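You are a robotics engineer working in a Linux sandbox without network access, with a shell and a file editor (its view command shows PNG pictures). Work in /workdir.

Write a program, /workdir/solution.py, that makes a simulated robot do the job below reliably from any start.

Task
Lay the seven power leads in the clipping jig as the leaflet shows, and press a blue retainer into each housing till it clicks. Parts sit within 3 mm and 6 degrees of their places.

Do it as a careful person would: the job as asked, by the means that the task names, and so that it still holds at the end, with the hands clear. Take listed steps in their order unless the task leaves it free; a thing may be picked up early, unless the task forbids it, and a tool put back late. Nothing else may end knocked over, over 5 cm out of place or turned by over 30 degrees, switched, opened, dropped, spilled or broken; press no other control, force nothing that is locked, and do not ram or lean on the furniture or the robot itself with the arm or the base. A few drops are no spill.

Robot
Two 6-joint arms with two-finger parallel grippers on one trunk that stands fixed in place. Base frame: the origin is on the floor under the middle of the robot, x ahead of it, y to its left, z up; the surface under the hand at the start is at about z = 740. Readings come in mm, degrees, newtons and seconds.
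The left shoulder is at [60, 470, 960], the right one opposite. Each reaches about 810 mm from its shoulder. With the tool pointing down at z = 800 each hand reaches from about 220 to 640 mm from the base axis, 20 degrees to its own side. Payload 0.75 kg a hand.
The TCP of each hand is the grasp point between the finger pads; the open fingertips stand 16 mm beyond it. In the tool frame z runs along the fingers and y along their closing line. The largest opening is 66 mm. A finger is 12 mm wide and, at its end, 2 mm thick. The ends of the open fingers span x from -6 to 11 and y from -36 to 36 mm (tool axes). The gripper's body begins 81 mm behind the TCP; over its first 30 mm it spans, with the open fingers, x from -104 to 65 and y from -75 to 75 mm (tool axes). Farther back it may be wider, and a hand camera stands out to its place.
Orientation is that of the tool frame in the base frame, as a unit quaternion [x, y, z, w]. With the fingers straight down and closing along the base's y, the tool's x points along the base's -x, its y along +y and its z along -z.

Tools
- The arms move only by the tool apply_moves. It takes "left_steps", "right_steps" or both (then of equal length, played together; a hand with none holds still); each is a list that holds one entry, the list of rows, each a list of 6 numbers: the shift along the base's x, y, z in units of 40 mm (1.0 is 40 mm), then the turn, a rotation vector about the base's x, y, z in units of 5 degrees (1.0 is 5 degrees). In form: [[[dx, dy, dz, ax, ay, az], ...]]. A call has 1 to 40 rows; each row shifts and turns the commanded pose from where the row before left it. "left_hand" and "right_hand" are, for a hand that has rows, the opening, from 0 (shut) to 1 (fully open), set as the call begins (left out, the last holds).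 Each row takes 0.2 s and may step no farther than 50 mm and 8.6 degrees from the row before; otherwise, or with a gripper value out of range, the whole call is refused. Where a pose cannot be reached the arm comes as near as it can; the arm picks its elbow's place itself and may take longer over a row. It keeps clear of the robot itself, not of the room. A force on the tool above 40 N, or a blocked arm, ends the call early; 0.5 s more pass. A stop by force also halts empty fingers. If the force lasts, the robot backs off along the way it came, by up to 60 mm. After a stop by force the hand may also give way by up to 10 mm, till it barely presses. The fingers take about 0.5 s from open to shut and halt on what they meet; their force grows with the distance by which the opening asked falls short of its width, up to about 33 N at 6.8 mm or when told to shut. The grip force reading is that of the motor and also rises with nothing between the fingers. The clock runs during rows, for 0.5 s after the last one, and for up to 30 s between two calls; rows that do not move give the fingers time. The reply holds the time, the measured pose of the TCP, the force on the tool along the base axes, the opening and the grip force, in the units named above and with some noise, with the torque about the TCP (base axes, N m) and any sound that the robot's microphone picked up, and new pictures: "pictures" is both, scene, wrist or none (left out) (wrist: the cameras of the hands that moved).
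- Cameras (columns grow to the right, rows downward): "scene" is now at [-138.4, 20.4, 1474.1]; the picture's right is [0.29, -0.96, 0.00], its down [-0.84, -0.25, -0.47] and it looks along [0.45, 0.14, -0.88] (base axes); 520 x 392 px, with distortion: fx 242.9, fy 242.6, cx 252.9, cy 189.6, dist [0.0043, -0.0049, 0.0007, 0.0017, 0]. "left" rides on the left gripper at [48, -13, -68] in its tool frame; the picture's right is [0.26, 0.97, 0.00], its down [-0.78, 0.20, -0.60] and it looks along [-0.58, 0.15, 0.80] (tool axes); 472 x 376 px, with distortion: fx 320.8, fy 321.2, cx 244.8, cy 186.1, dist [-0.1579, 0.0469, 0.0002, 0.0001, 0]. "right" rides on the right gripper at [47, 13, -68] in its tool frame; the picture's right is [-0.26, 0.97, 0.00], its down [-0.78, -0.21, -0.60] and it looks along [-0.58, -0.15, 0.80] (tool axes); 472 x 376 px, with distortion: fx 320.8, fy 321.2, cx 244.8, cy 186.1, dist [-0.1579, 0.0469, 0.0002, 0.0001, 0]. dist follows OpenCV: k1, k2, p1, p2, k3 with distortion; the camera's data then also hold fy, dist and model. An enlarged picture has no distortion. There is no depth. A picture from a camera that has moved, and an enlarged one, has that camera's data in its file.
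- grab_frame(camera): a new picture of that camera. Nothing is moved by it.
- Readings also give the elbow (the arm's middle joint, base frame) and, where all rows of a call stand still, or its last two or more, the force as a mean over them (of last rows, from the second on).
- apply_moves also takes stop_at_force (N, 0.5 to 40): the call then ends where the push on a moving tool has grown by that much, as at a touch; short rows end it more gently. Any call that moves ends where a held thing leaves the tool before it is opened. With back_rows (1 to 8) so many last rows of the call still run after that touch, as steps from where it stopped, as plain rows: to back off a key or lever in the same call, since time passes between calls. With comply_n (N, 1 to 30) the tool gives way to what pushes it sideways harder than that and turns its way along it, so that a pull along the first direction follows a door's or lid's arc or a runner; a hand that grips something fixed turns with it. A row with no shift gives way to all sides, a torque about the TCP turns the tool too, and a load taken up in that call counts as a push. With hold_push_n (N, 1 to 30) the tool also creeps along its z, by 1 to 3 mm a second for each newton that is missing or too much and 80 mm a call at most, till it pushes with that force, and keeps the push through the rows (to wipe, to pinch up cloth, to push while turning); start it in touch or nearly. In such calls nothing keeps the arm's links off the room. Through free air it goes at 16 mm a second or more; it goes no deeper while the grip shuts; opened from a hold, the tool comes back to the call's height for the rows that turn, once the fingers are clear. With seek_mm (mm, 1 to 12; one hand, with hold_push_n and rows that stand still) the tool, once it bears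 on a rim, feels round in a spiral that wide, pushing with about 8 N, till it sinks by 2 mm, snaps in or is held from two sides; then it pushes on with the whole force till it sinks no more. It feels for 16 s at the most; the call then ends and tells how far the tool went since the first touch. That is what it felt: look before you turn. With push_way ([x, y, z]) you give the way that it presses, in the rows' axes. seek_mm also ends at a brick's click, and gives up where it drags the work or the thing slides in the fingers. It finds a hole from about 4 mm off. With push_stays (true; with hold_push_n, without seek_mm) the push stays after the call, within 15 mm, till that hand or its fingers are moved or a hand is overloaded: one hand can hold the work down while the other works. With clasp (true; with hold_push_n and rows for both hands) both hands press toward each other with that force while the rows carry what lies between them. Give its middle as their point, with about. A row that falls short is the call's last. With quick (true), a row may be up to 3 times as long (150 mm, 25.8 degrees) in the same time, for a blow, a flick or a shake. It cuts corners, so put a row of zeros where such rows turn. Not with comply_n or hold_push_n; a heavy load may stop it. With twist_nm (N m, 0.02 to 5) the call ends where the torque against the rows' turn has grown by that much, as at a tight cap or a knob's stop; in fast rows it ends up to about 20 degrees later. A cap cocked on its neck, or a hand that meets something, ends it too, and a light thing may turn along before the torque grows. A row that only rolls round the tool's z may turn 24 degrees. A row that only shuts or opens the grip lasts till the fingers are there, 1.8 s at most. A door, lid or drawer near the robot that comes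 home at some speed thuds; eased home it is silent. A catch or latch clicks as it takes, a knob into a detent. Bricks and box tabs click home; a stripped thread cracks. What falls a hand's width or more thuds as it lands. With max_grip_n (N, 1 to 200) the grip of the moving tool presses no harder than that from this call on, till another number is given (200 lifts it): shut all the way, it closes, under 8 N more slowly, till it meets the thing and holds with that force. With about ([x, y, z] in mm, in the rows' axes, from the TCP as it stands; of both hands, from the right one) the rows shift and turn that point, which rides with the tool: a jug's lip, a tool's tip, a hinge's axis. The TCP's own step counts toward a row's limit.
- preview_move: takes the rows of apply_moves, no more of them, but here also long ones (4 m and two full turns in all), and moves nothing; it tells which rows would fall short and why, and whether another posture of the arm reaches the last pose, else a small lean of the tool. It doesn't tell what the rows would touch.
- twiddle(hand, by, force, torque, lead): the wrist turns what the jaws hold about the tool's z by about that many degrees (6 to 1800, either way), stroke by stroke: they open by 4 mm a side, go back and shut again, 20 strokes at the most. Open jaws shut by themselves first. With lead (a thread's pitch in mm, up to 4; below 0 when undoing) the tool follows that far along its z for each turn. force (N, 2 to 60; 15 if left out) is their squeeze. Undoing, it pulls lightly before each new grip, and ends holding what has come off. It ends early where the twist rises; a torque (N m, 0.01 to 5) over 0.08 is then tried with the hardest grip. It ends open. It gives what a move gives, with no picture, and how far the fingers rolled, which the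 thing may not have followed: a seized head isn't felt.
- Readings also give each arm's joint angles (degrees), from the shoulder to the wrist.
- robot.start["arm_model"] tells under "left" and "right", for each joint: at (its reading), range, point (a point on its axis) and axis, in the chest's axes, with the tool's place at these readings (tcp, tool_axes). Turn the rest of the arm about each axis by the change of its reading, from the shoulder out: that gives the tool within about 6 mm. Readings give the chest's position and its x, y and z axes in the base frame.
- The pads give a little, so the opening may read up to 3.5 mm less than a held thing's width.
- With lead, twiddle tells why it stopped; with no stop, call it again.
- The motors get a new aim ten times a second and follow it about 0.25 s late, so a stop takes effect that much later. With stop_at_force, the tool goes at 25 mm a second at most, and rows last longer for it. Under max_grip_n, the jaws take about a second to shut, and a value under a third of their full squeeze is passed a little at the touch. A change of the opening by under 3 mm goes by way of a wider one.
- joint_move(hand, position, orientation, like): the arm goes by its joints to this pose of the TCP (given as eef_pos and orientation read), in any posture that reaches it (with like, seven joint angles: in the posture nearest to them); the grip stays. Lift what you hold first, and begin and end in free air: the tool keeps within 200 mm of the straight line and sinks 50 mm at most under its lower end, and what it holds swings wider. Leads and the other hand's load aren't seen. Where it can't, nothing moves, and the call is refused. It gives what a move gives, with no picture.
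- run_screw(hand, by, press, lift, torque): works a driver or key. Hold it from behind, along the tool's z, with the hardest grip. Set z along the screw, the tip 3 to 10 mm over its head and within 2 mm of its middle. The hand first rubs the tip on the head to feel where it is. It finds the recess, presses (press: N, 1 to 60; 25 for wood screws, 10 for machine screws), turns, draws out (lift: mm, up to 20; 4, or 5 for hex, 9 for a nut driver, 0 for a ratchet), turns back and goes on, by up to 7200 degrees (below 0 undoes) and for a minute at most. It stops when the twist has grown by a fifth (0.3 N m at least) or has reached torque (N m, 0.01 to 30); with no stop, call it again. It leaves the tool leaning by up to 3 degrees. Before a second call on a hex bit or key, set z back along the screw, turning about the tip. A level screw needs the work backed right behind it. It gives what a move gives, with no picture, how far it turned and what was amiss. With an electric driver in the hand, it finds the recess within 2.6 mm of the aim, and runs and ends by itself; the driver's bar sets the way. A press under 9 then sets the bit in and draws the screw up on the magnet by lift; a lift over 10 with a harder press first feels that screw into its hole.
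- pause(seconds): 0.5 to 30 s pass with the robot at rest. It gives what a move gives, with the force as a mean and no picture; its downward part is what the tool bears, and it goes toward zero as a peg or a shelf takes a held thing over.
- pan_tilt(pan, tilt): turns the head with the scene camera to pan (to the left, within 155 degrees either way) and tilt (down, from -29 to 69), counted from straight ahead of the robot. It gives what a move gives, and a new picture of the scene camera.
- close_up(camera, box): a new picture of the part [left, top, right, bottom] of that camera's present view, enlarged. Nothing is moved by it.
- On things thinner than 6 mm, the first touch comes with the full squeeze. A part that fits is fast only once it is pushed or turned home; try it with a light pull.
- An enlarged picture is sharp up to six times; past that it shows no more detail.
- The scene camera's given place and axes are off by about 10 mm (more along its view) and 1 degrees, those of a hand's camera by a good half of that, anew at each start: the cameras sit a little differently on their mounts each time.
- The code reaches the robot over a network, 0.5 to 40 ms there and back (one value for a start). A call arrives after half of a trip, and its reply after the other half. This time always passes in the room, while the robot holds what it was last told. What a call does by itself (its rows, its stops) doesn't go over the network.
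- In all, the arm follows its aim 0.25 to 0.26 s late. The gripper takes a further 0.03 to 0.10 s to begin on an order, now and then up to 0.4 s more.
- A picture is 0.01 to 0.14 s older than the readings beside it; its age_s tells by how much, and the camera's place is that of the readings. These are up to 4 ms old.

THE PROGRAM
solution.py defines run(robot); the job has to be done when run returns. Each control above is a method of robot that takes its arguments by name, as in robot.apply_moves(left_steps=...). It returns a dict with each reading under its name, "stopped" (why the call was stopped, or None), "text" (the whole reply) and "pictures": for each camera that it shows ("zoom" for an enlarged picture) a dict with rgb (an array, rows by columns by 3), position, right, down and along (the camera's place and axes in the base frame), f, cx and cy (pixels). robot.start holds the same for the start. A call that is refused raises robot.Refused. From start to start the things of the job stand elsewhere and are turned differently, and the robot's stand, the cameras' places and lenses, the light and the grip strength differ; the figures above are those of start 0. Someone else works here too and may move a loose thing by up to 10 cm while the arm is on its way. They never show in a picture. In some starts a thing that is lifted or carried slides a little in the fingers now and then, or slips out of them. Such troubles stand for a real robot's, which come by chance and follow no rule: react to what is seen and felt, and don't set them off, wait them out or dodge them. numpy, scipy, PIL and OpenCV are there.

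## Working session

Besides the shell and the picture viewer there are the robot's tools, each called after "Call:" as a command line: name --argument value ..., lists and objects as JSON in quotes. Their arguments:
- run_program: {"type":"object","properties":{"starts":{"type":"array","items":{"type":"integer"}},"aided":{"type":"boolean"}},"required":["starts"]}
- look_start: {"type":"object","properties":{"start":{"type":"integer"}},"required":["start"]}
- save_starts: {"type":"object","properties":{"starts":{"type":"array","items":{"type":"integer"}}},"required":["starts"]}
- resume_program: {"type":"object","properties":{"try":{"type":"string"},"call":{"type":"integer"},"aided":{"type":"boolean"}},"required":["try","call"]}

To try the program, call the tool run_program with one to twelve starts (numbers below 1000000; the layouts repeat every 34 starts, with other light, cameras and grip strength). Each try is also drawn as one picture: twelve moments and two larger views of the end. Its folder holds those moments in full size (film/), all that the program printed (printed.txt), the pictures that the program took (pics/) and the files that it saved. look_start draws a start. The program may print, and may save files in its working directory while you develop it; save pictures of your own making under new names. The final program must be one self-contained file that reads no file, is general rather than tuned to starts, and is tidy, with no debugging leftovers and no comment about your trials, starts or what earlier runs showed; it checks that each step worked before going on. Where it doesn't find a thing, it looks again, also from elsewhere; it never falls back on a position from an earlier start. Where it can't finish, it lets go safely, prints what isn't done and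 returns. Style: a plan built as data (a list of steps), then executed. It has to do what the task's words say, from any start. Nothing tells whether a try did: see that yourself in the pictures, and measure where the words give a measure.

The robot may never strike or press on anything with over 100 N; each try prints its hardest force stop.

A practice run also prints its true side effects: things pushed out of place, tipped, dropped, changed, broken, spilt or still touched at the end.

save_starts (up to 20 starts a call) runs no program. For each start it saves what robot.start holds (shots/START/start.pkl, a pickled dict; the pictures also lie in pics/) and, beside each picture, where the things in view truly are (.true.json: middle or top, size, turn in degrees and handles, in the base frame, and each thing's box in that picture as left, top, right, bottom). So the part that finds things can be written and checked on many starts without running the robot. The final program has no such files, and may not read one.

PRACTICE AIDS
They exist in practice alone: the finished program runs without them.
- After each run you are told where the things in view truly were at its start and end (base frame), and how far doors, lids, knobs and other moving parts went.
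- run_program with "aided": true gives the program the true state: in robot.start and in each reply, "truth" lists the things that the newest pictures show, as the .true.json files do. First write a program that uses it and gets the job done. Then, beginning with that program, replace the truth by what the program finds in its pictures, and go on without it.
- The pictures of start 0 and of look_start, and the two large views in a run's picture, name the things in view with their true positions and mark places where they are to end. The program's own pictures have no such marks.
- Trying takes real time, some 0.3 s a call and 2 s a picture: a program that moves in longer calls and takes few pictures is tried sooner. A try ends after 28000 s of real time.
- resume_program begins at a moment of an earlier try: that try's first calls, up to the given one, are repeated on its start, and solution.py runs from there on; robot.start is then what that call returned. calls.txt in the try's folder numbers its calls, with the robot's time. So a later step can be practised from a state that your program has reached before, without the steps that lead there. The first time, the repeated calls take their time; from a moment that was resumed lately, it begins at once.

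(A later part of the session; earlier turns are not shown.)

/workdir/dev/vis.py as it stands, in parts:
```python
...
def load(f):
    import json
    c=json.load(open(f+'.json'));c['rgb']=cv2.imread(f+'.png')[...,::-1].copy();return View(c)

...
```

View /tmp/m.png

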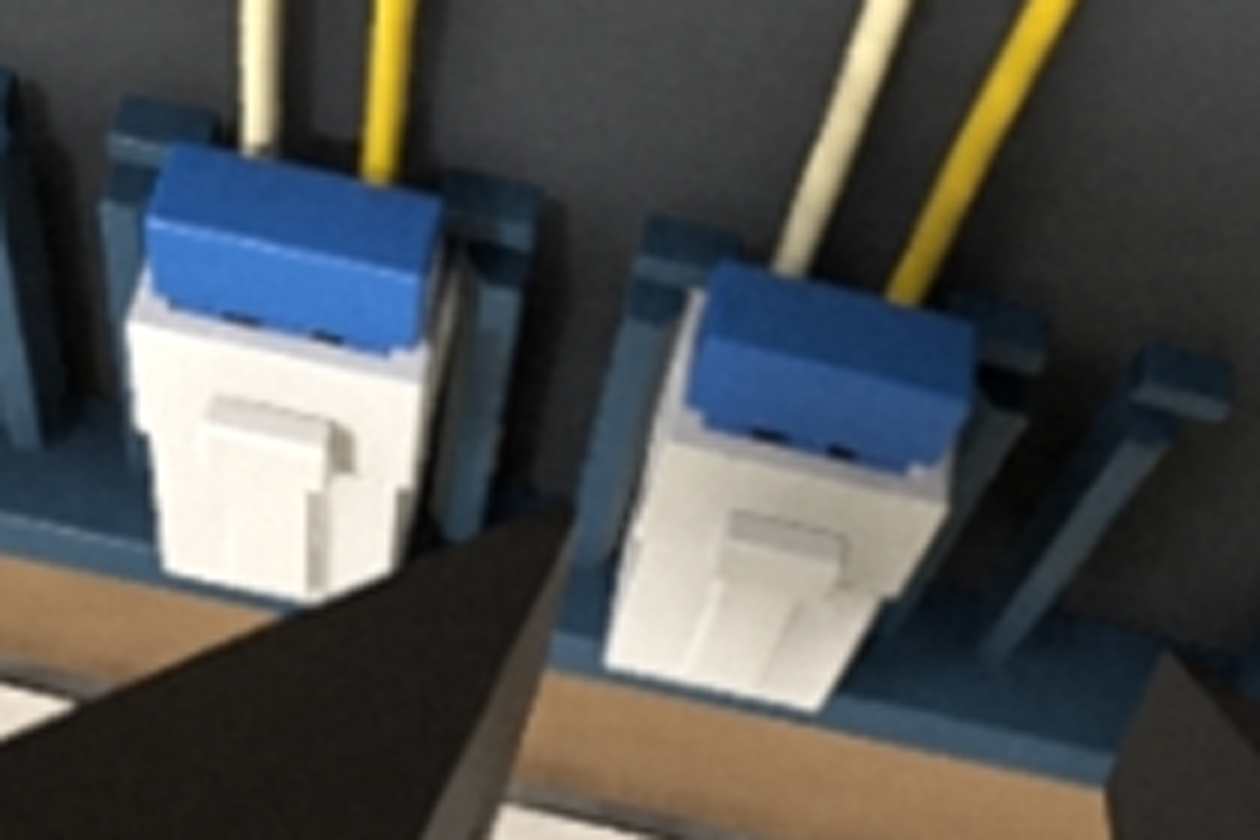

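```bash
cd /workdir; sed -n '140,152p' runs/014_start5/calls.txt | cut -c1-150; cat > solution.py <<'E'
import numpy as np
def run(robot):
    total=[0.0]
    def step(dx,dz=0,**k):
        total[0]+=dx
        r=robot.apply_moves(left_steps=[[[dx/40,0,dz/40,0,0,0],[0]*6]],**k)
        print('%5.1f'%total[0],r['left_eef_pos'],r['left_force'],r['left_gripper_width'],r.get('heard',''),r['stopped'] or '')
        return r
    for i in range(14):
        if step(0.5).get('heard'): break
    step(0,pictures='wrist')
    for i in range(30):
        r=step(-0.5)
        if r.get('heard'): break
    step(0,pictures='wrist')
    for i in range(30):
        if step(0.5).get('heard'): break
    step(0,pictures='wrist')
    for i in range(3): step(1)
    step(0,left_hand=0.5)
    step(0,pictures='wrist')
    step(-6)
    step(-10,20)
    step(-10,20,pictures='wrist')
E
```

```text
140 144.0 s apply_moves
141 145.0 s apply_moves
142 145.0 s grab_frame
143 146.2 s apply_moves
144 147.3 s apply_moves
145 147.3 s grab_frame
146 148.3 s apply_moves
147 149.4 s apply_moves
148 150.8 s apply_moves
149 150.8 s grab_frame
150 151.5 s apply_moves
151 152.9 s apply_moves
152 155.0 s apply_moves
```

Call:
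resume_program --try "014_start5" --call 144

```text
start 5: the program ran to its end; ended at 184 s after 39 calls; force stops 0; side effects: none; picture: runs/015_start5/film.png
truly, at the start (base frame, mm): power lead middle [445.0, 333.0, 750.0], turned -90.0 degrees; power lead middle [393.0, 411.0, 750.0], turned -57.0 degrees; power lead middle [511.0, 403.0, 750.0], turned -80.0 degrees; power lead middle [473.0, -34.0, 750.0], turned -99.0 degrees; power lead middle [575.0, -44.0, 750.0], turned -66.0 degrees; power lead middle [659.0, -88.0, 750.0], turned -64.0 degrees; power lead middle [452.0, -160.0, 750.0], turned -91.0 degrees; power lead retainer middle [311.0, 197.0, 754.0], turned -85.0 degrees; power lead retainer middle [312.0, 158.0, 754.0], turned -89.0 degrees; power lead retainer middle [313.0, 117.0, 754.0], turned -85.0 degrees; power lead retainer middle [314.0, 78.0, 754.0], turned -88.0 degrees; power lead retainer middle [315.0, 37.0, 754.0], turned -85.0 degrees; power lead retainer middle [317.0, -3.0, 754.0], turned -86.0 degrees; power lead retainer middle [318.0, -41.0, 754.0], turned -94.0 degrees; pink lead small plug middle [401.0, 514.0, 746.0], turned -90.0 degrees; pink lead large plug middle [450.0, 544.0, 747.0], turned -90.0 degrees
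truly, at the end (base frame, mm): power lead middle [527.0, 185.0, 758.0], turned -90.0 degrees; power lead middle [393.0, 411.0, 750.0], turned -57.0 degrees; power lead middle [526.0, 225.0, 758.0], turned -88.0 degrees; power lead middle [473.0, -34.0, 750.0], turned -99.0 degrees; power lead middle [575.0, -44.0, 750.0], turned -66.0 degrees; power lead middle [659.0, -88.0, 750.0], turned -64.0 degrees; power lead middle [452.0, -160.0, 750.0], turned -91.0 degrees; power lead retainer middle [522.0, 185.0, 758.0], turned -90.0 degrees; power lead retainer middle [521.0, 225.0, 758.0], turned -88.0 degrees; power lead retainer middle [313.0, 118.0, 754.0], turned -85.0 degrees; power lead retainer middle [314.0, 78.0, 754.0], turned -88.0 degrees; power lead retainer middle [315.0, 38.0, 754.0], turned -85.0 degrees; power lead retainer middle [317.0, -2.0, 754.0], turned -86.0 degrees; power lead retainer middle [318.0, -40.0, 754.0], turned -94.0 degrees; leaflet middle [733.0, 210.0, 873.0], turned -94.0 degrees; retainer rest middle [314.0, 79.0, 745.0], turned -88.0 degrees
  0.5 [511.9, 227.2, 774.1] [-6.7, 4.8, 3.0] 19.0  
  1.0 [512.0, 227.2, 774.0] [-6.5, 4.1, 2.5] 19.0  
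  1.5 [512.0, 227.2, 773.9] [-5.4, 2.9, 1.2] 19.0  
  2.0 [512.0, 227.2, 773.8] [-6.9, 4.6, 2.4] 19.0  
  2.5 [512.4, 226.9, 773.9] [-7.7, 4.3, 1.9] 19.0  
  3.0 [512.8, 227.6, 773.0] [-7.6, 5.0, 3.2] 19.0 snap 
  3.0 [512.9, 227.6, 772.9] [-9.4, 4.6, 3.1] 19.0  
  2.5 [512.9, 227.6, 772.8] [-5.7, 3.1, 0.3] 19.0  
  2.0 [512.9, 227.6, 772.8] [-7.1, 3.1, 1.3] 19.0  
  1.5 [512.9, 227.6, 772.7] [-4.7, 3.1, 3.2] 19.0  
  1.0 [513.0, 227.6, 772.7] [-5.4, 2.6, 4.3] 19.0  
  0.5 [513.0, 227.6, 772.7] [-6.2, 3.6, 4.4] 19.0  
  0.0 [513.0, 227.6, 772.7] [-3.9, 1.1, 2.0] 19.0  
 -0.5 [513.0, 227.6, 772.7] [-1.3, 0.0, 2.0] 19.0  
 -1.0 [512.9, 227.6, 772.7] [0.5, 0.4, 1.3] 19.0  
 -1.5 [512.9, 227.6, 772.7] [0.3, -0.8, 2.3] 19.0  
 -2.0 [512.9, 227.6, 772.7] [1.2, -1.0, 0.2] 19.0 pop 
 -2.0 [512.1, 227.5, 772.3] [2.8, -2.4, 0.1] 19.0  
 -1.5 [512.0, 227.5, 772.3] [2.1, -3.1, 0.5] 19.0  
 -1.0 [512.0, 227.5, 772.3] [2.7, -2.4, 0.1] 19.0  
 -0.5 [511.9, 227.6, 772.3] [3.1, -1.7, 1.0] 19.0  
  0.0 [511.9, 227.6, 772.3] [0.3, -0.8, -1.1] 19.0  
  0.5 [511.9, 227.6, 772.3] [0.5, -0.8, 1.4] 19.0  
  1.0 [512.0, 227.5, 772.3] [-3.4, 1.1, 2.1] 19.0  
  1.5 [512.0, 227.4, 772.4] [-4.4, 1.7, 0.6] 19.0  
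  2.0 [512.1, 227.3, 772.4] [-7.0, 3.6, 0.7] 19.0  
  2.5 [512.1, 227.2, 772.4] [-5.7, 3.9, 1.9] 19.0  
  3.0 [512.2, 227.2, 772.5] [-5.3, 3.6, 1.0] 19.0  
  3.5 [512.3, 227.2, 772.6] [-8.1, 4.6, 0.8] 19.0  
  4.0 [512.8, 227.4, 772.6] [-10.5, 5.2, 4.1] 19.0 snap 
  4.0 [512.9, 227.4, 772.6] [-10.6, 5.8, 3.4] 19.0  
  5.0 [513.0, 227.3, 772.6] [-12.9, 7.1, 6.1] 19.0  
  6.0 [513.1, 227.3, 772.5] [-15.1, 7.3, 8.0] 19.0  
  7.0 [513.2, 227.2, 772.5] [-16.4, 7.4, 7.7] 19.0  
  7.0 [517.7, 228.3, 773.6] [-4.7, 3.2, 3.2] 32.9  
  7.0 [517.9, 228.2, 773.7] [-5.2, 2.2, 2.7] 32.9  
  1.0 [516.8, 229.2, 772.4] [3.7, -2.7, -0.1] 32.9  
 -9.0 [505.0, 228.3, 785.8] [6.2, -4.6, -5.8] 32.9  
-19.0 [495.7, 228.3, 805.9] [6.8, -4.9, -4.8] 32.9
```

```bash
cd /workdir; python3 - <<'E'
import pickle,json,numpy as np
s=pickle.load(open('shots/5/start.pkl','rb'))
for side in ('left','right'):
    m=s['arm_model'][side]
    print(side,[ (j['range']) for j in m['joints']] if 'joints' in m else m)
for n in range(20):
    T={}
    for cam in ('scene','left','right'):
        for t in json.load(open(f'shots/{n}/pics/000_{cam}.true.json'))['things']:
            T[(t['name'],tuple(t['centre']))]=t
    L=[t for t in T.values() if t['name']=='power lead']; R=[t for t in T.values() if t['name']=='power lead retainer']
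    print(n,' '.join('(%d,%d,%d)'%(*t['centre'][:2],(t['yaw']+90+180)%360-180) for t in sorted(L,key=lambda t:t['centre'][1])),'| R',np.mean([t['centre'][:2] for t in R],0).round(),len(R),'|',sorted({t['name'] for t in T.values()}-{'power lead','power lead retainer','retainer rest','leaflet'})[:3])
E
```

```text
left {'at': [20.05, 9.64, 0.0, 86.01, 0.06, 85.28, 19.94], 'range': [[-175.0, 175.0], [-104.0, 70.0], [0.0, 0.0], [2.0, 178.0], [-175.0, 175.0], [-105.0, 126.0], [-175.0, 175.0]], 'point': [[60.0, 470.0, -48.0], [60.0, 470.0, 0.0], [60.0, 470.0, 0.0], [162.3, 432.6, 285.8], [349.3, 364.4, 266.1], [442.8, 330.3, 256.3], [441.2, 330.7, 151.5]], 'axis': [[0.0, 0.0, -1.0], [0.3429, 0.9394, 0.0], [0.0, 0.0, 0.0], [0.3429, 0.9394, 0.0], [-0.9348, 0.3412, 0.0984], [0.3428, 0.9394, -0.0011], [0.0156, -0.0045, 0.9999]], 'slides': [False, False, False, False, False, False, False], 'tcp': [439.8, 331.2, 56.5], 'tool_axes': [[-0.9999, 0.001, 0.0148], [0.0011, 1.0, 0.0045], [-0.0148, 0.0045, -0.9999]]}
right {'at': [52.86, 20.36, 0.0, 68.67, 0.02, 91.91, 52.52], 'range': [[-175.0, 175.0], [-104.0, 70.0], [0.0, 0.0], [2.0, 178.0], [-175.0, 175.0], [-105.0, 126.0], [-175.0, 175.0]], 'point': [[60.0, -470.0, -48.1], [60.0, -470.0, 0.0], [60.0, -470.0, 0.0], [156.7, -342.3, 260.5], [277.5, -182.9, 263.9], [337.8, -103.2, 265.6], [336.8, -104.5, 160.9]], 'axis': [[0.0, 0.0, 1.0], [-0.7972, 0.6038, 0.0], [0.0, 0.0, 0.0], [-0.7972, 0.6038, 0.0], [0.6037, 0.7971, 0.0169], [-0.7972, 0.6037, 0.0004], [-0.0102, -0.0128, -0.9999]], 'slides': [False, False, False, False, False, False, False], 'tcp': [335.9, -105.7, 65.9], 'tool_axes': [[-0.9999, -0.005, 0.0094], [-0.0051, 0.9999, -0.0128], [-0.0094, -0.0128, -0.9999]]}
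0 (536,-165,7) (661,-152,-18) (532,-86,-9) (545,-40,-5) (525,306,3) (467,411,-2) (602,449,-31) | R [383.  94.] 7 | ['pink lead small plug']
1 (482,-231,-1) (565,-214,36) (340,-149,20) (403,-67,10) (444,288,-9) (461,339,3) (636,344,34) | R [269. 170.] 7 | ['pink lead small plug']
2 (626,-155,-8) (431,-100,29) (612,-91,-7) (443,-28,-2) (578,318,-29) (514,395,-2) (588,467,-29) | R [342. 210.] 7 | ['pink lead small plug']
3 (526,-183,7) (345,-113,31) (476,-92,-19) (431,-31,-13) (539,333,-12) (369,397,4) (582,453,8) | R [274.  95.] 7 | ['pink lead small plug']
4 (413,-163,21) (412,-93,-17) (647,-72,-5) (521,-32,1) (601,354,19) (492,364,17) (628,455,-11) | R [326. 103.] 7 | ['pink lead small plug']
5 (452,-160,-1) (659,-88,26) (575,-44,24) (473,-34,-9) (445,333,0) (511,403,10) (393,411,33) | R [314.  78.] 7 | ['pink lead large plug', 'pink lead small plug']
6 (461,-275,1) (449,-199,13) (588,-196,15) (500,-122,22) (546,207,-2) (381,318,-20) (571,335,-24) | R [313. -28.] 7 | ['pink lead small plug']
7 (396,-290,-4) (661,-264,5) (413,-205,-13) (582,-191,-14) (574,158,-37) (609,232,-12) (528,313,17) | R [302.  77.] 7 | ['pink lead small plug']
8 (628,-245,-1) (549,-217,4) (716,-193,6) (634,-123,5) (583,232,-4) (697,246,-16) (627,325,-6) | R [445.  60.] 7 | ['pink test lead']
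9 (465,-167,2) (606,-111,-4) (420,-99,18) (420,-40,19) (581,321,4) (386,337,2) (379,393,-28) | R [283. 108.] 7 | ['pink lead small plug']
10 (551,-276,1) (634,-214,9) (480,-210,25) (606,-141,17) (531,235,9) (630,282,13) (536,349,-10) | R [371.  89.] 7 | ['pink lead small plug']
11 (478,-116,4) (463,-69,13) (582,-64,-29) (505,15,-4) (556,361,-8) (620,426,13) (428,441,-29) | R [318. 236.] 7 | ['pink lead small plug']
12 (407,-331,1) (479,-286,-5) (521,-218,12) (619,-201,-14) (516,185,-11) (510,239,-12) (585,296,-27) | R [302. 104.] 7 | ['pink lead small plug']
13 (376,-275,-12) (481,-231,-28) (405,-168,-18) (602,-71,31) (442,236,3) (491,280,-8) (394,324,2) | R [248.  78.] 7 | ['pink lead small plug']
14 (427,-179,16) (545,-84,34) (451,-80,11) (530,-15,0) (537,307,0) (403,353,10) (591,419,2) | R [263.  59.] 7 | ['pink lead small plug']
15 (415,-211,-20) (405,-154,-4) (575,-154,10) (603,-95,14) (619,221,-29) (608,341,7) (644,401,-25) | R [324. 223.] 7 | ['pink lead small plug']
16 (406,-255,6) (593,-249,28) (555,-198,-1) (538,-120,21) (446,210,-27) (530,258,-25) (458,354,-5) | R [317.  52.] 7 | ['pink lead small plug']
17 (569,-291,-18) (369,-260,15) (496,-220,-2) (546,-173,4) (532,150,-36) (547,256,5) (344,265,-5) | R [ 280. -114.] 7 | ['pink lead small plug']
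18 (364,-269,-30) (496,-217,0) (391,-191,-11) (475,-142,2) (495,218,-20) (420,300,-9) (466,358,-1) | R [254. -11.] 7 | []
19 (370,-239,0) (617,-225,-3) (564,-124,11) (416,-124,15) (544,271,30) (380,273,26) (434,357,37) | R [263.   1.] 7 | ['pink lead small plug']
```

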